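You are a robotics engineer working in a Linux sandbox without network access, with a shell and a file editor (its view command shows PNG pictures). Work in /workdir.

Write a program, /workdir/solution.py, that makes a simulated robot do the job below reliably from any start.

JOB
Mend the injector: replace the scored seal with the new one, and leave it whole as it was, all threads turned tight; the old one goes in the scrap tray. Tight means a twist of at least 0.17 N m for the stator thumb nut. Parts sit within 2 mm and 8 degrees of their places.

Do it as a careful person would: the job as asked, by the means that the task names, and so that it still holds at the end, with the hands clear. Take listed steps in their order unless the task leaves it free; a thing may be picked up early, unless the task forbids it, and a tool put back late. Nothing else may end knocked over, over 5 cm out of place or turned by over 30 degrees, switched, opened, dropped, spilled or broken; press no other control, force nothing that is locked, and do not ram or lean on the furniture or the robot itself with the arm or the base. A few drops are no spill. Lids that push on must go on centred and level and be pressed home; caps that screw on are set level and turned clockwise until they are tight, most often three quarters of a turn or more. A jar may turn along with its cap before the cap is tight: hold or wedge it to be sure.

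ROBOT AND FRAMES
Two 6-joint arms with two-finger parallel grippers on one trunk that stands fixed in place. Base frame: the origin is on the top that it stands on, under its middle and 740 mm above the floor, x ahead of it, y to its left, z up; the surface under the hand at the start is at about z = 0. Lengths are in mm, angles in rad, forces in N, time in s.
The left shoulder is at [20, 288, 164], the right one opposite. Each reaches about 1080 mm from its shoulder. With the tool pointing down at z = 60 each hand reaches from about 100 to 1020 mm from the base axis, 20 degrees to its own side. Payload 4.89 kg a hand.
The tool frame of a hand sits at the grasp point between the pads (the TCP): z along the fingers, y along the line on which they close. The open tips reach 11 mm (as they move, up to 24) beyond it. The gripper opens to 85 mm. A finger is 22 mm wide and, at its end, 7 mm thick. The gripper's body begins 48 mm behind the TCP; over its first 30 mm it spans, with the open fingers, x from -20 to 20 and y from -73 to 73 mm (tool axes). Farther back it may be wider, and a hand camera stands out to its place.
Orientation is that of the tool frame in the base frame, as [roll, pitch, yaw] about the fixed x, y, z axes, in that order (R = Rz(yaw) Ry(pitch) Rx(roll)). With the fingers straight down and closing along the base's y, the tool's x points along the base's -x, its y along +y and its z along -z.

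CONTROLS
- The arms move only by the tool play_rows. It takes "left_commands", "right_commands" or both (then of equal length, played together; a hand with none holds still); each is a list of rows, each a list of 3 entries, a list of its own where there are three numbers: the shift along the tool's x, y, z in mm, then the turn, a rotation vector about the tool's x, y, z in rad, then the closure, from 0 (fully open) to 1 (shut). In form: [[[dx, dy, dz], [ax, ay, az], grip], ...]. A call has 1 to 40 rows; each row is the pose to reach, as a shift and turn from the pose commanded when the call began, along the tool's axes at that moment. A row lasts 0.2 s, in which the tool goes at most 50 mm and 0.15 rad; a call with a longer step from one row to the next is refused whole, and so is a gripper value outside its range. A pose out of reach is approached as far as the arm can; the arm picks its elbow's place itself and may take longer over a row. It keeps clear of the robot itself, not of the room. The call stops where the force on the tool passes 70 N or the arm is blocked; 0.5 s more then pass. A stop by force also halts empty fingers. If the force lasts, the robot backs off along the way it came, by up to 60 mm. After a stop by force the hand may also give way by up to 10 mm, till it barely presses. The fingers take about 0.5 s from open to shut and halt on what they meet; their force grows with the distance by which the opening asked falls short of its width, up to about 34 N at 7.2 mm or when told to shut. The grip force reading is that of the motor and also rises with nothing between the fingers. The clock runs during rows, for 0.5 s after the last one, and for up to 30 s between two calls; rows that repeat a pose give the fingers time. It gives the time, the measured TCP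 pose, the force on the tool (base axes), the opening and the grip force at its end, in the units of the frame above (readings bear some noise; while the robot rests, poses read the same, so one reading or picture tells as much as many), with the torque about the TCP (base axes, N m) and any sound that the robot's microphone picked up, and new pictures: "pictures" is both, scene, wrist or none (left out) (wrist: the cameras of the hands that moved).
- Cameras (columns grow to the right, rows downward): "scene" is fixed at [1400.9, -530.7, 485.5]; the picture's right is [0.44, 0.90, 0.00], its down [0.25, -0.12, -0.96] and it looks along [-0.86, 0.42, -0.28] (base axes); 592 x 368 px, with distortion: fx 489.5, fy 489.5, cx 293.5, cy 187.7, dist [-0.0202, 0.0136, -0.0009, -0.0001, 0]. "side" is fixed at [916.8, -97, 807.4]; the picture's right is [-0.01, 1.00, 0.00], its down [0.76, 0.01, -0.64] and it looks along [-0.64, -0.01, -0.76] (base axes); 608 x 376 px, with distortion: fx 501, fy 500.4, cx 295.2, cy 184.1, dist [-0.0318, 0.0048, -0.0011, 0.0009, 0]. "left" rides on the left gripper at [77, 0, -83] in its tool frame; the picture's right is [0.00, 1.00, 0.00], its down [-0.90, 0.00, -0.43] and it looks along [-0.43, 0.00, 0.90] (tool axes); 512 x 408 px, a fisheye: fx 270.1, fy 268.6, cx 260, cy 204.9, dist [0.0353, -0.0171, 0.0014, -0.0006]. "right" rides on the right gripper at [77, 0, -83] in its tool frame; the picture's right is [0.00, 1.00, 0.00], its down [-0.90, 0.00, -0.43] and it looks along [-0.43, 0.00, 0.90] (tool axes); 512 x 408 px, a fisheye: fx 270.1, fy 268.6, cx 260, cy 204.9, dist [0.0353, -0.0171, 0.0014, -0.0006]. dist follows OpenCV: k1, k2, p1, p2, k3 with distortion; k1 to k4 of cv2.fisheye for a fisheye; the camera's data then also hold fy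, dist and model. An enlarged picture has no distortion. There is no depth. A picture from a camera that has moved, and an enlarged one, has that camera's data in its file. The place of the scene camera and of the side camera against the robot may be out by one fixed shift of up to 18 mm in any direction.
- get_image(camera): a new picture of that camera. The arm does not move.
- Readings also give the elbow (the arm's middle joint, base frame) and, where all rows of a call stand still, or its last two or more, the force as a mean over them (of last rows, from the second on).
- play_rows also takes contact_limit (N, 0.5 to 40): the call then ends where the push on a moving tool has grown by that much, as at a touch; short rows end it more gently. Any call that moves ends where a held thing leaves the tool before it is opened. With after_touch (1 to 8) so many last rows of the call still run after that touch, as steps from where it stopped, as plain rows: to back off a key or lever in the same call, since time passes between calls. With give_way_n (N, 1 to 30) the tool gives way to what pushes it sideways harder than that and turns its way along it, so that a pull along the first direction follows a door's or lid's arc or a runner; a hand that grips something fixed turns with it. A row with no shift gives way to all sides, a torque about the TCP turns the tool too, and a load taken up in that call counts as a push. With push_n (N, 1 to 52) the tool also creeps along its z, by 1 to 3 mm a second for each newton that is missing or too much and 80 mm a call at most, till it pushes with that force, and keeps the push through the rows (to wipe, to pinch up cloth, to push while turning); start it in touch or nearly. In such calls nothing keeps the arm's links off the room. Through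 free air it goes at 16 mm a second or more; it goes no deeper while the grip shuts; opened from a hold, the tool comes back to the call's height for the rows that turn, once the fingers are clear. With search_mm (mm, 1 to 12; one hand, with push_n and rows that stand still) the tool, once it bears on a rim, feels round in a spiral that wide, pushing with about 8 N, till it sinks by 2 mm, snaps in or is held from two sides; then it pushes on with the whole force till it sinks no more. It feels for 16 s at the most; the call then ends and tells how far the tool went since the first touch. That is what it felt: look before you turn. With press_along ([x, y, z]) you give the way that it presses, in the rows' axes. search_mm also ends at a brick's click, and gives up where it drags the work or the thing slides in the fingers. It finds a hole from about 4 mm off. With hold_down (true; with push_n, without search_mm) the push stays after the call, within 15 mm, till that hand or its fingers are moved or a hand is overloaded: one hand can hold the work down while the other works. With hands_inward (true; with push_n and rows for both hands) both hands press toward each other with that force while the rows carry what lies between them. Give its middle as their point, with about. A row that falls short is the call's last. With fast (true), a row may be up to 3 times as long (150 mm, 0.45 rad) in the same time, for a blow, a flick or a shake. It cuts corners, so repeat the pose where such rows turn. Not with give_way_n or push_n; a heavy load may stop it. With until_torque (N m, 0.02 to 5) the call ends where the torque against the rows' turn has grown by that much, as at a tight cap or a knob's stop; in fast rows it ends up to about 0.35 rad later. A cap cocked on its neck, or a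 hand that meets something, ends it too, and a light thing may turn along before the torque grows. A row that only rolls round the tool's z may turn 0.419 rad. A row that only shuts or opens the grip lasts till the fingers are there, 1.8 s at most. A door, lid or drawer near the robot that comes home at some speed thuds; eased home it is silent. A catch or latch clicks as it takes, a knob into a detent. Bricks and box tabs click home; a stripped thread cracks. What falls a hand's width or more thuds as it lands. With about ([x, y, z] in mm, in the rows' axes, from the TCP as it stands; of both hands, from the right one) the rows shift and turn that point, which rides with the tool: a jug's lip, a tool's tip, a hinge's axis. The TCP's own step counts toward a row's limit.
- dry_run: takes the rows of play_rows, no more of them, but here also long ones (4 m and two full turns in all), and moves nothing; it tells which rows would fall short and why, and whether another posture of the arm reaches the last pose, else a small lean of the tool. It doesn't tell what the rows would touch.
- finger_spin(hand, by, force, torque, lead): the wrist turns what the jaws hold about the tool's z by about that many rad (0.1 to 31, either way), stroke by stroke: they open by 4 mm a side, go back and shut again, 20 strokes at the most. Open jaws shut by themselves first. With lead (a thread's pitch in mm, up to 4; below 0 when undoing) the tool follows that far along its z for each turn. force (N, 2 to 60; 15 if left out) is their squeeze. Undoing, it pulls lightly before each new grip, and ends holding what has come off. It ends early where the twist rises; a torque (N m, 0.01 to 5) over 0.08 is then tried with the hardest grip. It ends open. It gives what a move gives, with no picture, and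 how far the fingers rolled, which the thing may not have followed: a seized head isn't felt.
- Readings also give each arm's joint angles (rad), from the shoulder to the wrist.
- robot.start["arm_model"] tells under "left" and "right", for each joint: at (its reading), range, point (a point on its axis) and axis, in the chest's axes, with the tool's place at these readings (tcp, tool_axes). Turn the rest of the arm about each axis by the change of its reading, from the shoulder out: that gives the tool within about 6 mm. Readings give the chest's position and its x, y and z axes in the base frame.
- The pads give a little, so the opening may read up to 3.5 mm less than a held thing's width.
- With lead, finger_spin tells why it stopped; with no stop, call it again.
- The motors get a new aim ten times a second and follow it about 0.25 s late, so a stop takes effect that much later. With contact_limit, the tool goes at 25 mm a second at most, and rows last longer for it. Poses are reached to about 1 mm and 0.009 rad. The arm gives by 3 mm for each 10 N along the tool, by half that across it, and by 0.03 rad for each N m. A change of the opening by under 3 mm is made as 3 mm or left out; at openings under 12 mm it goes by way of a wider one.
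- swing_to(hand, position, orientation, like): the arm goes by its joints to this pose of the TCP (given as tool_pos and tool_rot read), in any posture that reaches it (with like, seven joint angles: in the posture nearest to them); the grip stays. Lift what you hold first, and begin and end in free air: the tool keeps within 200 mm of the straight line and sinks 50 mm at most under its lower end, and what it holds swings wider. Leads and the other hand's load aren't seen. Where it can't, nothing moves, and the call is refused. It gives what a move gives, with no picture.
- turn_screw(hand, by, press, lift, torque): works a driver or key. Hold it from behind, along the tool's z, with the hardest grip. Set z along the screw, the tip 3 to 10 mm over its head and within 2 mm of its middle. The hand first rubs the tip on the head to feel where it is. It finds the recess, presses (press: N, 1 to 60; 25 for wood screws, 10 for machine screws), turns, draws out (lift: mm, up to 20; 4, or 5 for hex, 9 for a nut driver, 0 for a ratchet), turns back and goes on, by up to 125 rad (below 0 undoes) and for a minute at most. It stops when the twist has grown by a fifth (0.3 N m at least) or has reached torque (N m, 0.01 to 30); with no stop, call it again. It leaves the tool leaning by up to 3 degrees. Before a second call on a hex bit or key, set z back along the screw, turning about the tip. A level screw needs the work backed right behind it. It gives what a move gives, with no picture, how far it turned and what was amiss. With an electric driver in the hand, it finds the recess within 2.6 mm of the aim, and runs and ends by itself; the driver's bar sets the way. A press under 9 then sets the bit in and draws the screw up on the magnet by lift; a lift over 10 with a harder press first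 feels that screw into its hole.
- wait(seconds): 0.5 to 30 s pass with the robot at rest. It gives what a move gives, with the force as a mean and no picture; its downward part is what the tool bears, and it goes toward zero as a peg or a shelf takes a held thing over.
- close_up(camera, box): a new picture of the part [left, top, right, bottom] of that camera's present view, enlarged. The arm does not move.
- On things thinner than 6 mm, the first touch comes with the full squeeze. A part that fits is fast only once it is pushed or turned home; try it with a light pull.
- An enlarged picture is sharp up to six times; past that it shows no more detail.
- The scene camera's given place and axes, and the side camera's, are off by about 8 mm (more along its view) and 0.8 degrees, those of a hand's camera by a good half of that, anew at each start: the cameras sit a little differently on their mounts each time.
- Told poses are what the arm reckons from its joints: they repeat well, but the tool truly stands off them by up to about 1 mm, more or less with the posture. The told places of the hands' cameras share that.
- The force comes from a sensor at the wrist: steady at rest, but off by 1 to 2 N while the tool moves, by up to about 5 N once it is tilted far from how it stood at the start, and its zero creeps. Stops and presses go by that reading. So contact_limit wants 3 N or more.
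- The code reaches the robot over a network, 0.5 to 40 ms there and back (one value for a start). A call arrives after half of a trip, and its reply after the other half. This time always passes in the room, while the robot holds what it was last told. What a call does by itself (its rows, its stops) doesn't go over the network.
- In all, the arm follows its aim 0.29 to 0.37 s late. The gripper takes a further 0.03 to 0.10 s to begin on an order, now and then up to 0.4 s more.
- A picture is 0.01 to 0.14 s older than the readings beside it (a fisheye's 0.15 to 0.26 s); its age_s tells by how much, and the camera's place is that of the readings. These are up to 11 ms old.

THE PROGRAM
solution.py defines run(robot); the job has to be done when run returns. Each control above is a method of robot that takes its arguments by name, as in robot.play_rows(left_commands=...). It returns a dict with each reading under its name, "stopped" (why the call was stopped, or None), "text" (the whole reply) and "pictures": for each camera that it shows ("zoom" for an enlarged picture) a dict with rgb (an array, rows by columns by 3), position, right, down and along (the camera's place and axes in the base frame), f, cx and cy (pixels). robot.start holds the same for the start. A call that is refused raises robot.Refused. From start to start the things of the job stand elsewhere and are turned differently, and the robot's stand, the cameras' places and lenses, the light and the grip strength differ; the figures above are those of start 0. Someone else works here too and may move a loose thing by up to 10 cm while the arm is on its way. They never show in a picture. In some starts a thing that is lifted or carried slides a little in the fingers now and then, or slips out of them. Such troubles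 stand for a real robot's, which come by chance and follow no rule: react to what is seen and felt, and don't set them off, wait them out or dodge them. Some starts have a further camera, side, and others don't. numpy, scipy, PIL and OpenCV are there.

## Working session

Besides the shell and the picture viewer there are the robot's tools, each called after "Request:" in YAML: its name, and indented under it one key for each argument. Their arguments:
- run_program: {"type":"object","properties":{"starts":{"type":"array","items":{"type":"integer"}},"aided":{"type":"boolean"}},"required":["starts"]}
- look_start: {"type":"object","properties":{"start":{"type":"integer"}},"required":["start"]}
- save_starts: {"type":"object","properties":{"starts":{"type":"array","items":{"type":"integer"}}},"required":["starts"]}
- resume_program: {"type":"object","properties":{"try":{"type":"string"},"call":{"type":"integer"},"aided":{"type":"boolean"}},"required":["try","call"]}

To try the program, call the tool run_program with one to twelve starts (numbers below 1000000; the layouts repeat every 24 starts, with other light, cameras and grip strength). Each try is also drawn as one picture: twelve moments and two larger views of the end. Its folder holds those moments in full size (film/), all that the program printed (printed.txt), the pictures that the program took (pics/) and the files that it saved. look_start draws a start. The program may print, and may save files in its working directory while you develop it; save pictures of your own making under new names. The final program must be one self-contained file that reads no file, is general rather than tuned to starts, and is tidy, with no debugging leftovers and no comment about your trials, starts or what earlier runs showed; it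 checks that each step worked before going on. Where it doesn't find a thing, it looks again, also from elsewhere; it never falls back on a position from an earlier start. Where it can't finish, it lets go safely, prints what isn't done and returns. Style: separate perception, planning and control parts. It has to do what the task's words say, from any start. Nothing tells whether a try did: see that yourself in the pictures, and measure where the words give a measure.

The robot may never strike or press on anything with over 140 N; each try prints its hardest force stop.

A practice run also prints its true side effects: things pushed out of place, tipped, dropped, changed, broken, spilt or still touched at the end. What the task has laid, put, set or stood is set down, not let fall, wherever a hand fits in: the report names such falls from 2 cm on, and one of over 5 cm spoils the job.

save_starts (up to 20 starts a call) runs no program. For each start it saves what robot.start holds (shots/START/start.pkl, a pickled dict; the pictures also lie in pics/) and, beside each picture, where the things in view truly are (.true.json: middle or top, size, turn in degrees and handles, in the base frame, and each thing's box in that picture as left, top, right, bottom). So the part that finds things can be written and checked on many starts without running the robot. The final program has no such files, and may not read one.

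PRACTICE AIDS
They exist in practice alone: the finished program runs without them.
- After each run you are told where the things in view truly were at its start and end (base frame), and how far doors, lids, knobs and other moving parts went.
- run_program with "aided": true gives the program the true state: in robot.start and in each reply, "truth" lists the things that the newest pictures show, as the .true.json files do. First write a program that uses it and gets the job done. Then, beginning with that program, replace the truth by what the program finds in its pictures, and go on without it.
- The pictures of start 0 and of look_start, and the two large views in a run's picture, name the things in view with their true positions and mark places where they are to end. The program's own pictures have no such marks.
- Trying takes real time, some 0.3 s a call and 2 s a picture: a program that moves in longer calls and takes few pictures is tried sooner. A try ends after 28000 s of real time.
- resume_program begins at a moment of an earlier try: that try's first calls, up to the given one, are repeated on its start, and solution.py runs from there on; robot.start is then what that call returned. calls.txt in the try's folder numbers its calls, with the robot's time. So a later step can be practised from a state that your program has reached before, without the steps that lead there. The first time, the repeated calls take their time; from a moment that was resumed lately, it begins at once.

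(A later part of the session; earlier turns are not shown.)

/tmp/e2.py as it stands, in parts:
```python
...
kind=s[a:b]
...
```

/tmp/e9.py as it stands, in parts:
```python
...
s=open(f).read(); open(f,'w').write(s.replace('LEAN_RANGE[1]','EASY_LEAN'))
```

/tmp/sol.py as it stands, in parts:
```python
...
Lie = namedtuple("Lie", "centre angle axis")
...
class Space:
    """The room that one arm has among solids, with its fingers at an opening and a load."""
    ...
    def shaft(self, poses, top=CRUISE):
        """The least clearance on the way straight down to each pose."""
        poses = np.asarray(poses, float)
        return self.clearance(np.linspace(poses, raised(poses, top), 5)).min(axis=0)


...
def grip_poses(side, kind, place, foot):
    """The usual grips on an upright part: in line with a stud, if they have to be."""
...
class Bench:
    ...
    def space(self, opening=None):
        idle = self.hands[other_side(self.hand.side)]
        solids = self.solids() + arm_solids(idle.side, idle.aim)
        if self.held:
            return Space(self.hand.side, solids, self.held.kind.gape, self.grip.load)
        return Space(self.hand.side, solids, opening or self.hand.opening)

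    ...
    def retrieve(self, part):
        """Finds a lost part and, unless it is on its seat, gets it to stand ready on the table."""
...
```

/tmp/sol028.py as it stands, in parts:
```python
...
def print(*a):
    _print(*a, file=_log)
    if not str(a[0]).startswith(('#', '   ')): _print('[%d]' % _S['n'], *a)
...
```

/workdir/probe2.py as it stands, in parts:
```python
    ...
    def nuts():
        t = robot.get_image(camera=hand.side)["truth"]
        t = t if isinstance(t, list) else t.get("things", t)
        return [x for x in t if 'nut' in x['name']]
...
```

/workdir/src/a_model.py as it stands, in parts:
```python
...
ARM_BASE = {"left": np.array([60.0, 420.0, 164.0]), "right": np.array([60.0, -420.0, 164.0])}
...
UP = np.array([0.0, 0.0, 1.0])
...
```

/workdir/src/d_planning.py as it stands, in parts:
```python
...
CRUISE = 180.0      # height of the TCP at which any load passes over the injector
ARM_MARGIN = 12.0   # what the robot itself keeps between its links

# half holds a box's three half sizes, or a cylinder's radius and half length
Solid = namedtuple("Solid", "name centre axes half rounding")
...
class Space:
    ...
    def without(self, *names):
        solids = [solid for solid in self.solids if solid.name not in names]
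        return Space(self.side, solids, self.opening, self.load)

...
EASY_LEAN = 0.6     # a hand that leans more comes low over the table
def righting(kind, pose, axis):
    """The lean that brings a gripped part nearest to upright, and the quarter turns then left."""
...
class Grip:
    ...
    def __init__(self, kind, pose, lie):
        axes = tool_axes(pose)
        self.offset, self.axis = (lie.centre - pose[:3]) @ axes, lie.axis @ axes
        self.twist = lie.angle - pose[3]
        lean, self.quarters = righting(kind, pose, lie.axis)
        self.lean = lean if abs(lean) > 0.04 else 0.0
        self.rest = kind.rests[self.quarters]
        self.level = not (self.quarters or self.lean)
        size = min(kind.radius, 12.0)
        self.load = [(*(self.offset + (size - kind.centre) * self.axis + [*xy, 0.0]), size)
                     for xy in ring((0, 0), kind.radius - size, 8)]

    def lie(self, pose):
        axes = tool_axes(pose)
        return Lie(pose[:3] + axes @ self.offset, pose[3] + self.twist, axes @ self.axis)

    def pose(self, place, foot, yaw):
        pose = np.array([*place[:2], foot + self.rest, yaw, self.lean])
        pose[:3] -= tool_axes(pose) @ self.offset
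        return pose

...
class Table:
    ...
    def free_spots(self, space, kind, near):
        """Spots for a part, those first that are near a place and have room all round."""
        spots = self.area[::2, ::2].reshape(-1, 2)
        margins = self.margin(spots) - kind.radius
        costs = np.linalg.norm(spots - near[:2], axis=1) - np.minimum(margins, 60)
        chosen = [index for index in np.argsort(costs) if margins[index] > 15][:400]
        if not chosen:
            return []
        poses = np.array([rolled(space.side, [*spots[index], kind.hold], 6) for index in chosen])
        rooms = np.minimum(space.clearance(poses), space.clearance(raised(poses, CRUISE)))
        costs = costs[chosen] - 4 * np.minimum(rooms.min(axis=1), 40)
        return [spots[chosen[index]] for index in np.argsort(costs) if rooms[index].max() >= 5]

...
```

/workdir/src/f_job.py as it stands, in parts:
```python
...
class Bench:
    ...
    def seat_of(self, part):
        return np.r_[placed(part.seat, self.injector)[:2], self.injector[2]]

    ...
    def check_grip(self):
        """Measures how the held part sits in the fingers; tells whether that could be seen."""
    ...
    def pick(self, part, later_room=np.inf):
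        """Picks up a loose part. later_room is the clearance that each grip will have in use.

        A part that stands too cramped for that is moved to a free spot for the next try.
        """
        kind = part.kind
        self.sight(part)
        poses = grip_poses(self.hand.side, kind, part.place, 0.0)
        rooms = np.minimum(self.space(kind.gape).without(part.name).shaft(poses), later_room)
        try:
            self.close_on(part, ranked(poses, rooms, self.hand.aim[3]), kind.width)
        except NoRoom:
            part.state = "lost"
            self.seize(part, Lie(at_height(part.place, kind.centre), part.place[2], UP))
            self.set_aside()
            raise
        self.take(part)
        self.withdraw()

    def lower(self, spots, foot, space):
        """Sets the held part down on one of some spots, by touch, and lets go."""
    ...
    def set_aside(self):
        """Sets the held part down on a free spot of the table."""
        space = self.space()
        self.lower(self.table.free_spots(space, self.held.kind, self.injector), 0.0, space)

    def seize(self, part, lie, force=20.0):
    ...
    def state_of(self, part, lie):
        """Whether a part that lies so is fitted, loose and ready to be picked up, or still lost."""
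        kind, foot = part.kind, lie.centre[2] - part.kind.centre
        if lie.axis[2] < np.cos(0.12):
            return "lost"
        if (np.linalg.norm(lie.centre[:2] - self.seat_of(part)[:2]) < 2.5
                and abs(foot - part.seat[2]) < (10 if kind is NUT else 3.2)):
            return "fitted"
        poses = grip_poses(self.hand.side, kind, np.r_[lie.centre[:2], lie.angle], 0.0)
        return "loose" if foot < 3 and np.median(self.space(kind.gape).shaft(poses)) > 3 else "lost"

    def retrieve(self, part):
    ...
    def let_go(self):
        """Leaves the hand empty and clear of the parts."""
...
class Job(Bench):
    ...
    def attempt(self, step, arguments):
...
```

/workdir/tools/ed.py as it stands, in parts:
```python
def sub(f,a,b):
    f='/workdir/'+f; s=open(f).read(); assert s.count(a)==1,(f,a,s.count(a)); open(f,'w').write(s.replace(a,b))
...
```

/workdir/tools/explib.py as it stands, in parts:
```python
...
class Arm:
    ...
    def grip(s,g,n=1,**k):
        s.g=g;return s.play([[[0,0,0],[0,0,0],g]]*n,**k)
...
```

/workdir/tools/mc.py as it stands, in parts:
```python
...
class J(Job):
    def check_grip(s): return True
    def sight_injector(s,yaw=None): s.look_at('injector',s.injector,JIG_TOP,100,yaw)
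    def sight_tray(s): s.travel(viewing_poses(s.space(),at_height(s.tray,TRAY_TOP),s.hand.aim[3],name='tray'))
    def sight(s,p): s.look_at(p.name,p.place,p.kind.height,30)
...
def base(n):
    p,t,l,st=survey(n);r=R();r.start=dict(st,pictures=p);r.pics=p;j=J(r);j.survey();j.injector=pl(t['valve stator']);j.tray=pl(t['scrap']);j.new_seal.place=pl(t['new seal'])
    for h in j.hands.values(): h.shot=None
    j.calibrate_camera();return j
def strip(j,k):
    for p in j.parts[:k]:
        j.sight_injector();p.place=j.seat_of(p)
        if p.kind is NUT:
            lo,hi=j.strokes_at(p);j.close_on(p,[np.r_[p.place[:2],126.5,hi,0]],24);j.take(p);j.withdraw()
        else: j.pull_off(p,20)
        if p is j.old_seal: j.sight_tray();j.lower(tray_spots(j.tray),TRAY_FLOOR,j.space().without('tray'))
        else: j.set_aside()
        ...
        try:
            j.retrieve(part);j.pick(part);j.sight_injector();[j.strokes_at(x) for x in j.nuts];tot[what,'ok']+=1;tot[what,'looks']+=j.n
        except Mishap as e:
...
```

```bash
cd /workdir && cat > /tmp/dbg.py <<'E'
import sys;sys.path.insert(0,'/workdir/tools')
from mc import *
for n,what,c,ax in ((26,'seal',(198,-307,4.5),UP),(30,'stator',(52,235,30),UP),(43,'stator',(395,394,30),UP),(45,'stator',(337,-422,30),UP)):
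    j=base(n); strip(j,5); j.n=0
    part=j.new_seal if what=='seal' else j.stator
    print('==',n,j.hand.side,'inj',j.injector,'tray',j.tray,'leaf',j.leaflet,'was',part.place,[x.place[:2].round() for x in j.nuts], j.stator.place)
    part.state='lost'; j.true=Lie(np.array(c,float),0.3,ax)
    _c=j.close_on
    def cl(part,poses,w,j=j,_c=_c):
        _c(part,poses,w); print('  grip',j.true.centre,j.hand.aim)
    j.close_on=cl
    try: j.retrieve(part); print('ok')
    except Mishap as e:
        print(e)
        poses=grip_poses(j.hand.side,part.kind,np.r_[j.true.centre[:2],0.3],0.); sp=j.space(42)
        for nm in sorted({s.name for s in sp.solids}): print('  ',nm,Space(j.hand.side,[s for s in sp.solids if s.name==nm],42).shaft(poses).round())
E
python3 /tmp/dbg.py
```

```text
== 26 left inj [ 168.   -128.     -1.55] tray [154.    92.    -1.55] leaf [ 398.   -216.      4.84] was [ 156.   -247.      2.09] [array([ 220., -280.]), array([180., -20.]), array([ 200., -220.])] [320.   120.    -1.69]
  grip [ 198.  -307.     4.5] [ 198.   -307.     24.6     0.87    0.  ]
  grip [ 240.  -240.     4.5] [ 240.   -240.     24.6     3.49    0.  ]
  grip [ 240.  -240.     4.5] [ 240.   -240.     24.6     0.35    0.  ]
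  grip [ 240.  -240.     4.5] [ 240.   -240.     24.6     3.49    0.  ]
  grip [ 240.  -240.     4.5] [ 240.   -240.     24.6     0.35    0.  ]
  grip [ 240.  -240.     4.5] [ 240.   -240.     24.6     3.49    0.  ]
  grip [ 240.  -240.     4.5] [ 240.   -240.     24.6     0.35    0.  ]
  grip [ 240.  -240.     4.5] [ 240.   -240.     24.6     3.49    0.  ]
the new seal can't be stood up
   arm [67.  1. 67. 67. 67. 67.]
   bracket [67.  1. 67. 67. 67. 67.]
   first nut [11.  1. 19. 19. -2. -2.]
   injector [25.  1. 15. 15. 15. 15.]
   leaflet [21.  1. 25. 25. 15. 27.]
   mast [67.  1. 67. 67. 67. 67.]
   old seal [67.  1. 67. 67. 67. 67.]
   second nut [67.  1. 67. 67. 67. 67.]
   stator [67.  1. 67. 67. 67. 67.]
   third nut [ 5.  1. -4. -4. 24. 24.]
   tray [67.  1. 67. 67. 67. 67.]
== 30 left inj [124.   -80.     2.34] tray [ 284.   -232.      2.34] leaf [-128.   -164.      2.13] was [ 80.  140.    2.3] [array([280., -60.]), array([240.,  20.]), array([220., 100.])] [ 80.  140.    2.3]
there is no free way for the hand
   arm [-100. -100. -100. -100. -100. -100.]
   bracket [-100. -100. -100. -100. -100. -100.]
   first nut [-100. -100. -100. -100. -100. -100.]
   injector [-100. -100. -100. -100. -100. -100.]
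   leaflet [-100. -100. -100. -100. -100. -100.]
   mast [-100. -100. -100. -100. -100. -100.]
   new seal [-100. -100. -100. -100. -100. -100.]
   old seal [-100. -100. -100. -100. -100. -100.]
   second nut [-100. -100. -100. -100. -100. -100.]
   third nut [-100. -100. -100. -100. -100. -100.]
   tray [-100. -100. -100. -100. -100. -100.]
== 43 right inj [164.   184.    -2.15] tray [275.   374.    -2.15] leaf [448.    87.     3.87] was [380.   300.    -2.19] [array([300., 240.]), array([220., 280.]), array([ 80., 100.])] [380.   300.    -2.19]
there is no free way for the hand
   arm [-100. -100. -100. -100. -100. -100.]
   bracket [-100. -100. -100. -100. -100. -100.]
   first nut [-100. -100. -100. -100. -100. -100.]
   injector [-100. -100. -100. -100. -100. -100.]
   leaflet [-100. -100. -100. -100. -100. -100.]
   mast [-100. -100. -100. -100. -100. -100.]
   new seal [-100. -100. -100. -100. -100. -100.]
   old seal [-100. -100. -100. -100. -100. -100.]
   second nut [-100. -100. -100. -100. -100. -100.]
   third nut [-100. -100. -100. -100. -100. -100.]
   tray [-100. -100. -100. -100. -100. -100.]
== 45 left inj [ 267.   -130.     -1.48] tray [237.    88.    -1.48] leaf [ 548.   -221.      4.57] was [ 320.   -380.     -1.41] [array([380., -60.]), array([ 360., -260.]), array([360.,  20.])] [ 320.   -380.     -1.41]
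there is no free way for the hand
   arm [-100. -100. -100. -100. -100. -100.]
   bracket [-100. -100. -100. -100. -100. -100.]
   first nut [-100. -100. -100. -100. -100. -100.]
   injector [-100. -100. -100. -100. -100. -100.]
   leaflet [-100. -100. -100. -100. -100. -100.]
   mast [-100. -100. -100. -100. -100. -100.]
   new seal [-100. -100. -100. -100. -100. -100.]
   old seal [-100. -100. -100. -100. -100. -100.]
   second nut [-100. -100. -100. -100. -100. -100.]
   third nut [-100. -100. -100. -100. -100. -100.]
   tray [-100. -100. -100. -100. -100. -100.]
```

```bash
cd /workdir && python3 - <<'E'
import sys; sys.path.insert(0,'/workdir/tools')
from ed import *
sub('src/f_job.py','''        poses = grip_poses(self.hand.side, kind, np.r_[lie.centre[:2], lie.angle], 0.0)
        return "loose" if foot < 3 and np.median(self.space(kind.gape).shaft(poses)) > 3 else "lost"
''','''        return "loose" if foot < 3 else "lost"
''')
sub('src/f_job.py','without(part.name).shaft(poses), later_room)','without(part.name).shaft(poses) - 3, later_room)')
sub('src/d_planning.py','''ARM_MARGIN = 12.0   # what the robot itself keeps between its links
''','''ARM_MARGIN = 12.0   # what the robot itself keeps between its links
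EASY_REACH = (340.0, 700.0)     # from an arm's base; a part may stray from there and be reached
''')
sub('src/d_planning.py','''        """Spots for a part, those first that are near a place and have room all round."""
''','''        """Spots for a part, those first that are near a place, in easy reach and roomy."""
''')
sub('src/d_planning.py','''        costs = np.linalg.norm(spots - near[:2], axis=1) - np.minimum(margins, 60)
''','''        reach = np.linalg.norm(spots - ARM_BASE[space.side][:2], axis=1)
        costs = (np.linalg.norm(spots - near[:2], axis=1) - np.minimum(margins, 60)
                 + 1.5 * np.abs(reach - np.clip(reach, *EASY_REACH)))
''')
sub('tools/mc.py','j.retrieve(part);j.pick(part);','j.retrieve(part);j.attempt(j.pick,(part,));')
sub('tools/mc.py','    def check_grip(s): return True\n','    def check_grip(s): return True\n    def let_go(s): pass\n')
E
tools/build.sh; tools/mc2 seal,drop,nut,flip,stator 3; grep -hv "^Trying" /tmp/mc_?.txt;  grep -c "^Trying" /tmp/mc_?.txt
```

```text
2012 solution.py
[(('drop', 'looks'), 92), (('drop', 'ok'), 36), (('flip', 'looks'), 108), (('flip', 'ok'), 36), (('nut', 'looks'), 50), (('nut', 'ok'), 36), (('seal', 'looks'), 36), (('seal', 'ok'), 36), (('stator', 'looks'), 36), (('stator', 'ok'), 36)]
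25 left drop [112. -60.  12.] [-1.  -0.3  0. ] 1 there is no free way f lower<set_aside<retrieve 8s
33 left drop [148. 319.  12.] [-0.8  0.6  0. ] 0 the second nut isn't t retrieve<<module> 1s
[(('drop', 'bad'), 2), (('drop', 'looks'), 90), (('drop', 'ok'), 34), (('flip', 'looks'), 108), (('flip', 'ok'), 36), (('nut', 'looks'), 52), (('nut', 'ok'), 36), (('seal', 'looks'), 36), (('seal', 'ok'), 36), (('stator', 'looks'), 36), (('stator', 'ok'), 36)]
/tmp/mc_a.txt:6
/tmp/mc_b.txt:10
```

```bash
cd /workdir && python3 - <<'E'
import sys; sys.path.insert(0,'/workdir/tools')
from ed import *
sub('src/d_planning.py','''        self.twist = lie.angle - pose[3]
        lean, self.quarters = righting(kind, pose, lie.axis)
        self.lean = lean if abs(lean) > 0.04 else 0.0
        self.rest = kind.rests[self.quarters]
        self.level = not (self.quarters or self.lean)
''','''        self.kind, self.twist = kind, lie.angle - pose[3]
        self.plan(*righting(kind, pose, lie.axis))
''')
sub('src/d_planning.py','''    def lie(self, pose):
''','''    def plan(self, lean, quarters):
        """Sets the lean for setting the part down, which leaves it quarter turns from upright."""
        self.lean, self.quarters = lean if abs(lean) > 0.04 else 0.0, quarters
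        self.rest = self.kind.rests[quarters]
        self.level = not (quarters or self.lean)

    def lie(self, pose):
''')
sub('src/f_job.py','''        """Sets the held part down on a free spot of the table."""
        space = self.space()
        self.lower(self.table.free_spots(space, self.held.kind, self.injector), 0.0, space)
''','''        """Sets the held part down on a free spot of the table, righting it if there is room."""
        space = self.space()
        spots = self.table.free_spots(space, self.held.kind, self.injector)
        try:
            self.lower(spots, 0.0, space)
        except NoRoom:
            if abs(self.grip.lean) < EASY_LEAN:
                raise
            self.grip.plan(0.0, 1)
            self.lower(spots, 0.0, space)
''')
E
cat > /tmp/dbg.py <<'E'
import sys;sys.path.insert(0,'/workdir/tools')
from mc import *
j=base(25); j.n=0; part=j.nuts[0]; part.place=j.seat_of(part)
part.state='lost'; j.true=Lie(np.array((112,-60,12.)),0.3,np.array([-.96,-.28,0]))
_c=j.release
def cl(s):
    _c(s); print('  rel',j.true,j.hand.aim)
j.release=cl
j.retrieve(part); print('ok')
E
python3 /tmp/dbg.py; python3 tools/lint.py; awk 'length>100' src/*.py; python3 tools/faults.py '{31:[nutpick(2,170,0,0.05)],25:[nutway(1),stdown(80)],43:[nutway(2),newpick(100)],45:[nutmate(1,160),oldway()],46:[nutlift(2,170),stmate(165)]}'
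```

```text
  rel Lie(centre=array([260., 120.,  12.]), angle=np.float64(-1.8512701499613158), axis=array([0.28, 0.93, 0.24])) [257.73 115.54  27.6    1.1    0.  ]
  rel Lie(centre=array([260., 120.,  24.]), angle=np.float64(-0.8792845792014434), axis=array([0., 0., 1.])) [268.63 109.34  31.43   2.25  -1.07]
ok
unused globals []
unused members []
unknown members {'STEP'}
2091 solution.py
```

Request:
run_program:
  starts: [79,33,9,31,25,43,45,46,81,82,83,84]

```text
start 79: the program ran to its end; ended at 864 s after 395 calls; force stops 0; side effects: none; picture: runs/032_start79/film.png
truly, at the start (base frame, mm): new seal middle [507.0, 19.0, 4.0], turned 104.0 degrees; valve stator middle [317.0, 94.0, 81.0], turned 34.0 degrees; stator thumb nut middle [300.0, 119.0, 99.0], turned 34.0 degrees; stator thumb nut middle [304.0, 67.0, 99.0], turned 34.0 degrees; stator thumb nut middle [347.0, 97.0, 99.0], turned 34.0 degrees; scrap top [141.0, -38.0, 4.0], turned 34.0 degrees; leaflet middle [279.0, 345.0, 133.0], turned 42.0 degrees; injector body middle [317.0, 94.0, 49.0], turned 34.0 degrees
truly, at the end (base frame, mm): new seal middle [317.0, 95.0, 71.0], turned 154.0 degrees; valve stator middle [318.0, 95.0, 81.0], turned 34.0 degrees; stator thumb nut middle [300.0, 119.0, 99.0], turned 178.0 degrees; stator thumb nut middle [304.0, 67.0, 99.0], turned 168.0 degrees; stator thumb nut middle [347.0, 97.0, 99.0], turned -165.0 degrees; scored seal middle [146.0, -38.0, 8.0], turned 40.0 degrees; scrap top [141.0, -38.0, 4.0], turned 34.0 degrees; injector body middle [317.0, 94.0, 49.0], turned 34.0 degrees; leaflet middle [279.0, 345.0, 133.0], turned 42.0 degrees; scrap tray middle [141.0, -38.0, 13.0], turned 34.0 degrees
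[161] Trying again: the new seal isn't between the fingers.
[391] The injector is mended, and the old seal is in the scrap tray.
[395] real 1013 cpu 15

start 33: the program ran to its end; ended at 889 s after 403 calls; force stops 0; side effects: none; picture: runs/032_start33/film.png
truly, at the start (base frame, mm): new seal middle [54.0, -96.0, 4.0], turned -16.0 degrees; valve stator middle [198.0, 124.0, 81.0], turned -121.0 degrees; stator thumb nut middle [224.0, 109.0, 99.0], turned -121.0 degrees; stator thumb nut middle [199.0, 154.0, 99.0], turned -121.0 degrees; stator thumb nut middle [172.0, 110.0, 99.0], turned -121.0 degrees; scrap top [303.0, 318.0, 4.0], turned -121.0 degrees; leaflet middle [419.0, 103.0, 133.0], turned -116.0 degrees; injector body middle [198.0, 124.0, 49.0], turned -121.0 degrees; scrap tray middle [303.0, 318.0, 13.0], turned -121.0 degrees
truly, at the end (base frame, mm): new seal middle [198.0, 124.0, 71.0], turned 119.0 degrees; valve stator middle [198.0, 125.0, 81.0], turned -120.0 degrees; stator thumb nut middle [224.0, 109.0, 99.0], turned 17.0 degrees; stator thumb nut middle [199.0, 155.0, 99.0], turned 7.0 degrees; stator thumb nut middle [172.0, 110.0, 99.0], turned 27.0 degrees; scored seal middle [307.0, 319.0, 8.0], turned -120.0 degrees; scrap top [303.0, 318.0, 4.0], turned -121.0 degrees; injector body middle [198.0, 125.0, 49.0], turned -121.0 degrees; leaflet middle [419.0, 103.0, 133.0], turned -116.0 degrees; scrap tray middle [303.0, 318.0, 13.0], turned -121.0 degrees
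[158] Trying again: the new seal isn't where it was.
[192] Trying again: there is no free way for the hand.
[399] The injector is mended, and the old seal is in the scrap tray.
[403] real 1060 cpu 17

start 9: the program ran to its end; ended at 815 s after 369 calls; force stops 0; side effects: none; picture: runs/032_start9/film.png
truly, at the start (base frame, mm): new seal middle [54.0, -96.0, 4.0], turned -16.0 degrees; valve stator middle [198.0, 124.0, 81.0], turned -121.0 degrees; stator thumb nut middle [224.0, 109.0, 99.0], turned -121.0 degrees; stator thumb nut middle [199.0, 154.0, 99.0], turned -121.0 degrees; stator thumb nut middle [172.0, 110.0, 99.0], turned -121.0 degrees; scrap top [303.0, 318.0, 4.0], turned -121.0 degrees; leaflet middle [419.0, 103.0, 133.0], turned -116.0 degrees; scrap tray middle [303.0, 318.0, 13.0], turned -121.0 degrees; injector body middle [198.0, 124.0, 49.0], turned -121.0 degrees
truly, at the end (base frame, mm): new seal middle [199.0, 124.0, 71.0], turned -2.0 degrees; valve stator middle [199.0, 124.0, 81.0], turned -121.0 degrees; stator thumb nut middle [224.0, 109.0, 99.0], turned 37.0 degrees; stator thumb nut middle [199.0, 154.0, 99.0], turned 46.0 degrees; stator thumb nut middle [172.0, 110.0, 99.0], turned 45.0 degrees; scored seal middle [308.0, 321.0, 8.0], turned -119.0 degrees; scrap top [303.0, 318.0, 4.0], turned -121.0 degrees; injector body middle [198.0, 124.0, 49.0], turned -121.0 degrees; leaflet middle [419.0, 103.0, 133.0], turned -116.0 degrees; scrap tray middle [303.0, 318.0, 13.0], turned -121.0 degrees
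[365] The injector is mended, and the old seal is in the scrap tray.
[369] real 1025 cpu 13

start 31: the program ran to its end; ended at 1100 s after 568 calls; force stops 0; side effects: none; picture: runs/032_start31/film.png
truly, at the start (base frame, mm): new seal middle [507.0, 19.0, 4.0], turned 104.0 degrees; valve stator middle [317.0, 94.0, 81.0], turned 34.0 degrees; stator thumb nut middle [300.0, 119.0, 99.0], turned 34.0 degrees; stator thumb nut middle [304.0, 67.0, 99.0], turned 34.0 degrees; stator thumb nut middle [347.0, 97.0, 99.0], turned 34.0 degrees; scrap top [141.0, -38.0, 4.0], turned 34.0 degrees; leaflet middle [279.0, 345.0, 133.0], turned 42.0 degrees; injector body middle [317.0, 94.0, 49.0], turned 34.0 degrees
truly, at the end (base frame, mm): new seal middle [317.0, 94.0, 71.0], turned 34.0 degrees; valve stator middle [318.0, 94.0, 81.0], turned 34.0 degrees; stator thumb nut middle [300.0, 119.0, 99.0], turned -106.0 degrees; stator thumb nut middle [304.0, 67.0, 99.0], turned 180.0 degrees; stator thumb nut middle [347.0, 96.0, 99.0], turned -164.0 degrees; scored seal middle [146.0, -37.0, 8.0], turned 39.0 degrees; scrap top [141.0, -38.0, 4.0], turned 34.0 degrees; injector body middle [317.0, 94.0, 49.0], turned 34.0 degrees; leaflet middle [279.0, 345.0, 133.0], turned 42.0 degrees; scrap tray middle [141.0, -38.0, 13.0], turned 34.0 degrees
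[215] Trying again: the stator has slid in the fingers.
[265] Trying again: the first nut has slid in the fingers.
[283] FAULT ['withdraw<pick<fit_nut', 0, 170, 0, 0.05] move<withdraw<pick<fit_nut
[284] Trying again: the right hand didn't get there: injected: the held thing left the tool.
[366] Trying again: the first nut isn't between the fingers.
[564] The injector is mended, and the old seal is in the scrap tray.
[568] real 1192 cpu 26

start 25: the program ran to its end; ended at 933 s after 440 calls; force stops 0; side effects: none; picture: runs/032_start25/film.png
truly, at the start (base frame, mm): new seal middle [46.0, 156.0, 4.0], turned 132.0 degrees; valve stator middle [119.0, 44.0, 81.0], turned 98.0 degrees; stator thumb nut middle [89.0, 40.0, 99.0], turned 98.0 degrees; stator thumb nut middle [138.0, 21.0, 99.0], turned 98.0 degrees; stator thumb nut middle [130.0, 72.0, 99.0], turned 98.0 degrees; scrap top [160.0, -172.0, 4.0], turned 98.0 degrees
truly, at the end (base frame, mm): new seal middle [119.0, 44.0, 71.0], turned 98.0 degrees; valve stator middle [119.0, 45.0, 81.0], turned 98.0 degrees; stator thumb nut middle [89.0, 40.0, 99.0], turned -145.0 degrees; stator thumb nut middle [137.0, 21.0, 99.0], turned -110.0 degrees; stator thumb nut middle [130.0, 73.0, 99.0], turned -108.0 degrees; scored seal middle [158.0, -177.0, 8.0], turned 95.0 degrees; scrap top [160.0, -172.0, 4.0], turned 98.0 degrees; injector body middle [119.0, 45.0, 49.0], turned 98.0 degrees; leaflet middle [-163.0, 31.0, 133.0], turned 98.0 degrees; scrap tray middle [160.0, -172.0, 13.0], turned 98.0 degrees
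[48] FAULT ['travel<lower<set_aside<remove_nut', 0, 0] move<travel<lower<set_aside<remove_nut
[49] Trying again: the left hand didn't get there: injected: the held thing left the tool.
[187] FAULT ['lower<set_aside<remove_stator', 0, 80] move<lower<set_aside<remove_stator
[188] Trying again: the left hand didn't get there: injected: the held thing left the tool.
[436] The injector is mended, and the old seal is in the scrap tray.
[440] real 1108 cpu 21

start 43: the program ran to its end; ended at 984 s after 485 calls; force stops 0; side effects: none; picture: runs/032_start43/film.png
truly, at the start (base frame, mm): new seal middle [8.0, 194.0, 4.0], turned 31.0 degrees; valve stator middle [164.0, 184.0, 81.0], turned -123.0 degrees; stator thumb nut middle [189.0, 168.0, 99.0], turned -123.0 degrees; stator thumb nut middle [165.0, 214.0, 99.0], turned -123.0 degrees; stator thumb nut middle [137.0, 170.0, 99.0], turned -123.0 degrees; scrap top [275.0, 374.0, 4.0], turned -123.0 degrees; leaflet middle [445.0, 89.0, 133.0], turned -137.0 degrees; amber bottle middle [709.0, 308.0, 50.0], turned -132.0 degrees; injector body middle [164.0, 184.0, 49.0], turned -123.0 degrees
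truly, at the end (base frame, mm): new seal middle [164.0, 184.0, 71.0], turned -3.0 degrees; valve stator middle [164.0, 184.0, 81.0], turned -123.0 degrees; stator thumb nut middle [189.0, 168.0, 99.0], turned 40.0 degrees; stator thumb nut middle [166.0, 214.0, 99.0], turned -115.0 degrees; stator thumb nut middle [137.0, 170.0, 99.0], turned 37.0 degrees; scored seal middle [279.0, 375.0, 8.0], turned -116.0 degrees; scrap top [275.0, 374.0, 4.0], turned -123.0 degrees; injector body middle [164.0, 184.0, 49.0], turned -123.0 degrees; leaflet middle [445.0, 89.0, 133.0], turned -137.0 degrees; scrap tray middle [275.0, 374.0, 13.0], turned -123.0 degrees
[78] FAULT ['travel<lower<set_aside<remove_nut', 0, 0] move<travel<lower<set_aside<remove_nut
[79] Trying again: the right hand didn't get there: injected: the held thing left the tool.
[156] Trying again: the right hand didn't get there: stopped in row 6 (right hand): the arm was blocked; the commanded pose is now the measured one.
[252] FAULT ['withdraw<pick<fit_new', 0, 100] move<withdraw<pick<fit_new_seal
[253] Trying again: the right hand didn't get there: injected: the held thing left the tool.
[481] The injector is mended, and the old seal is in the scrap tray.
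[485] real 1139 cpu 25

start 45: the program ran to its end; ended at 870 s after 399 calls; force stops 0; side effects: iv worn was dropped, not set down; picture: runs/032_start45/film.png
truly, at the start (base frame, mm): new seal middle [260.0, -291.0, 4.0], turned 0.0 degrees; valve stator middle [267.0, -130.0, 81.0], turned -85.0 degrees; stator thumb nut middle [296.0, -127.0, 99.0], turned -85.0 degrees; stator thumb nut middle [249.0, -105.0, 99.0], turned -85.0 degrees; stator thumb nut middle [254.0, -157.0, 99.0], turned -85.0 degrees; scrap top [237.0, 88.0, 4.0], turned -85.0 degrees; leaflet middle [547.0, -219.0, 133.0], turned -99.0 degrees; lint free wipes box middle [696.0, -542.0, 35.0], turned -78.0 degrees; amber bottle middle [619.0, 304.0, 50.0], turned -94.0 degrees
truly, at the end (base frame, mm): new seal middle [266.0, -130.0, 71.0], turned -85.0 degrees; valve stator middle [267.0, -130.0, 81.0], turned -85.0 degrees; stator thumb nut middle [296.0, -127.0, 99.0], turned 73.0 degrees; stator thumb nut middle [249.0, -105.0, 99.0], turned 77.0 degrees; stator thumb nut middle [254.0, -157.0, 99.0], turned 66.0 degrees; scored seal middle [263.0, 135.0, 8.0], turned 34.0 degrees; scrap top [237.0, 88.0, 4.0], turned -85.0 degrees; injector body middle [266.0, -129.0, 49.0], turned -85.0 degrees; leaflet middle [547.0, -219.0, 133.0], turned -99.0 degrees; scrap tray middle [237.0, 88.0, 13.0], turned -85.0 degrees
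[141] FAULT ['travel<sight_tray<scrap', 0, 0] move<travel<sight_tray<scrap_old_seal
[142] Trying again: the left hand didn't get there: injected: the held thing left the tool.
[235] FAULT ['mate<fit_nut', 0, 160] move<mate<fit_nut
[236] Trying again: the left hand didn't get there: injected: the held thing left the tool.
[395] The injector is mended, and the old seal is in the scrap tray.
[399] real 1077 cpu 15

start 46: the program ran to its end; ended at 1071 s after 515 calls; force stops 0; side effects: none; picture: runs/032_start46/film.png
truly, at the start (base frame, mm): new seal middle [47.0, 171.0, 4.0], turned -163.0 degrees; valve stator middle [137.0, 17.0, 81.0], turned 103.0 degrees; stator thumb nut middle [107.0, 10.0, 99.0], turned 103.0 degrees; stator thumb nut middle [157.0, -5.0, 99.0], turned 103.0 degrees; stator thumb nut middle [146.0, 45.0, 99.0], turned 103.0 degrees; scrap top [195.0, -196.0, 4.0], turned 103.0 degrees
truly, at the end (base frame, mm): new seal middle [137.0, 16.0, 71.0], turned -137.0 degrees; valve stator middle [137.0, 16.0, 81.0], turned 103.0 degrees; stator thumb nut middle [108.0, 9.0, 99.0], turned -125.0 degrees; stator thumb nut middle [157.0, -6.0, 99.0], turned -120.0 degrees; stator thumb nut middle [146.0, 45.0, 99.0], turned -113.0 degrees; scored seal middle [197.0, -192.0, 8.0], turned -94.0 degrees; scrap top [195.0, -196.0, 4.0], turned 103.0 degrees; injector body middle [137.0, 16.0, 49.0], turned 103.0 degrees; scrap tray middle [195.0, -196.0, 13.0], turned 103.0 degrees; leaflet middle [-204.0, -55.0, 133.0], turned 97.0 degrees
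[77] FAULT ['withdraw<remove_nut', 0, 170] move<withdraw<remove_nut
[78] Trying again: the right hand didn't get there: injected: the held thing left the tool.
[115] Trying again: the right hand didn't get there: stopped in row 6 (right hand): the held thing left the tool; the commanded pose is now the measured one.
[290] Trying again: the right hand didn't get there: stopped in row 6 (right hand): the held thing left the tool; the commanded pose is now the measured one.
[310] Trying again: the stator isn't between the fingers.
[352] FAULT ['mate<fit_stator', 0, 165] feel<mate<fit_stator
[353] Trying again: injected: the held thing left the tool.
[511] The injector is mended, and the old seal is in the scrap tray.
[515] real 1207 cpu 35

start 81: the program ran to its end; ended at 824 s after 381 calls; force stops 0; side effects: none; picture: runs/032_start81/film.png
truly, at the start (base frame, mm): new seal middle [54.0, -96.0, 4.0], turned -16.0 degrees; valve stator middle [198.0, 124.0, 81.0], turned -121.0 degrees; stator thumb nut middle [224.0, 109.0, 99.0], turned -121.0 degrees; stator thumb nut middle [199.0, 154.0, 99.0], turned -121.0 degrees; stator thumb nut middle [172.0, 110.0, 99.0], turned -121.0 degrees; scrap top [303.0, 318.0, 4.0], turned -121.0 degrees; leaflet middle [419.0, 103.0, 133.0], turned -116.0 degrees; scrap tray middle [303.0, 318.0, 13.0], turned -121.0 degrees; injector body middle [198.0, 124.0, 49.0], turned -121.0 degrees
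truly, at the end (base frame, mm): new seal middle [199.0, 124.0, 71.0], turned -1.0 degrees; valve stator middle [199.0, 124.0, 81.0], turned -121.0 degrees; stator thumb nut middle [224.0, 109.0, 99.0], turned 35.0 degrees; stator thumb nut middle [199.0, 154.0, 99.0], turned 43.0 degrees; stator thumb nut middle [172.0, 110.0, 99.0], turned 2.0 degrees; scored seal middle [307.0, 322.0, 8.0], turned -120.0 degrees; scrap top [303.0, 318.0, 4.0], turned -121.0 degrees; injector body middle [198.0, 124.0, 49.0], turned -121.0 degrees; leaflet middle [419.0, 103.0, 133.0], turned -116.0 degrees; scrap tray middle [303.0, 318.0, 13.0], turned -121.0 degrees
[377] The injector is mended, and the old seal is in the scrap tray.
[381] real 1041 cpu 14

start 82: the program ran to its end; ended at 869 s after 416 calls; force stops 0; side effects: none; picture: runs/032_start82/film.png
truly, at the start (base frame, mm): new seal middle [97.0, 236.0, 4.0], turned 91.0 degrees; valve stator middle [143.0, 52.0, 81.0], turned 90.0 degrees; stator thumb nut middle [113.0, 52.0, 99.0], turned 90.0 degrees; stator thumb nut middle [158.0, 26.0, 99.0], turned 90.0 degrees; stator thumb nut middle [158.0, 78.0, 99.0], turned 90.0 degrees; scrap top [153.0, -168.0, 4.0], turned 90.0 degrees; leaflet middle [523.0, 838.0, 133.0], turned -180.0 degrees
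truly, at the end (base frame, mm): new seal middle [143.0, 52.0, 71.0], turned 90.0 degrees; valve stator middle [143.0, 52.0, 81.0], turned 90.0 degrees; stator thumb nut middle [113.0, 52.0, 99.0], turned -125.0 degrees; stator thumb nut middle [158.0, 26.0, 99.0], turned -117.0 degrees; stator thumb nut middle [158.0, 78.0, 99.0], turned -101.0 degrees; scored seal middle [154.0, -163.0, 8.0], turned -50.0 degrees; scrap top [153.0, -168.0, 4.0], turned 90.0 degrees; injector body middle [143.0, 52.0, 49.0], turned 90.0 degrees; scrap tray middle [153.0, -168.0, 13.0], turned 90.0 degrees; leaflet middle [-193.0, 13.0, 133.0], turned 95.0 degrees
[170] Trying again: the right hand didn't get there: stopped in row 7 (right hand): the held thing left the tool; the commanded pose is now the measured one.
[412] The injector is mended, and the old seal is in the scrap tray.
[416] real 1078 cpu 15

start 83: the program ran to its end; ended at 812 s after 374 calls; force stops 0; side effects: none; picture: runs/032_start83/film.png
truly, at the start (base frame, mm): new seal middle [145.0, 48.0, 4.0], turned 121.0 degrees; valve stator middle [174.0, 180.0, 81.0], turned -124.0 degrees; stator thumb nut middle [199.0, 163.0, 99.0], turned -124.0 degrees; stator thumb nut middle [176.0, 209.0, 99.0], turned -124.0 degrees; stator thumb nut middle [147.0, 167.0, 99.0], turned -124.0 degrees; scrap top [290.0, 367.0, 4.0], turned -124.0 degrees; leaflet middle [443.0, 125.0, 133.0], turned -114.0 degrees; injector body middle [174.0, 180.0, 49.0], turned -124.0 degrees; scrap tray middle [290.0, 367.0, 13.0], turned -124.0 degrees
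truly, at the end (base frame, mm): new seal middle [174.0, 179.0, 71.0], turned 115.0 degrees; valve stator middle [174.0, 179.0, 81.0], turned -125.0 degrees; stator thumb nut middle [199.0, 162.0, 99.0], turned 29.0 degrees; stator thumb nut middle [176.0, 209.0, 99.0], turned 33.0 degrees; stator thumb nut middle [147.0, 166.0, 99.0], turned -5.0 degrees; scored seal middle [295.0, 367.0, 8.0], turned -117.0 degrees; scrap top [290.0, 367.0, 4.0], turned -124.0 degrees; injector body middle [174.0, 179.0, 49.0], turned -125.0 degrees; leaflet middle [443.0, 125.0, 133.0], turned -114.0 degrees; scrap tray middle [290.0, 367.0, 13.0], turned -124.0 degrees
[370] The injector is mended, and the old seal is in the scrap tray.
[374] real 970 cpu 14

start 84: the program ran to its end; ended at 1099 s after 562 calls; force stops 0; side effects: none; picture: runs/032_start84/film.png
truly, at the start (base frame, mm): new seal middle [52.0, 154.0, 4.0], turned 98.0 degrees; valve stator middle [189.0, 170.0, 81.0], turned -127.0 degrees; stator thumb nut middle [213.0, 152.0, 99.0], turned -127.0 degrees; stator thumb nut middle [193.0, 200.0, 99.0], turned -127.0 degrees; stator thumb nut middle [162.0, 158.0, 99.0], turned -127.0 degrees; scrap top [313.0, 352.0, 4.0], turned -127.0 degrees; scrap tray middle [313.0, 352.0, 13.0], turned -127.0 degrees
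truly, at the end (base frame, mm): new seal middle [189.0, 170.0, 71.0], turned -7.0 degrees; valve stator middle [188.0, 171.0, 81.0], turned -127.0 degrees; stator thumb nut middle [212.0, 152.0, 99.0], turned -126.0 degrees; stator thumb nut middle [192.0, 200.0, 99.0], turned 13.0 degrees; stator thumb nut middle [161.0, 159.0, 99.0], turned 21.0 degrees; scored seal middle [313.0, 349.0, 8.0], turned -130.0 degrees; scrap top [313.0, 352.0, 4.0], turned -127.0 degrees; injector body middle [188.0, 171.0, 49.0], turned -127.0 degrees; leaflet middle [464.0, 78.0, 133.0], turned -125.0 degrees; scrap tray middle [313.0, 352.0, 13.0], turned -127.0 degrees
[166] Trying again: the left hand didn't get there: stopped in row 6 (left hand): the held thing left the tool; the commanded pose is now the measured one.
[275] Trying again: the stator isn't between the fingers.
[315] Trying again: there is no free way for the hand.
[353] Trying again: the left hand didn't get there: stopped in row 5 (left hand): the held thing left the tool; the commanded pose is now the measured one.
[502] Trying again: the third nut has slid in the fingers.
[558] The injector is mended, and the old seal is in the scrap tray.
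[562] real 1243 cpu 45
```

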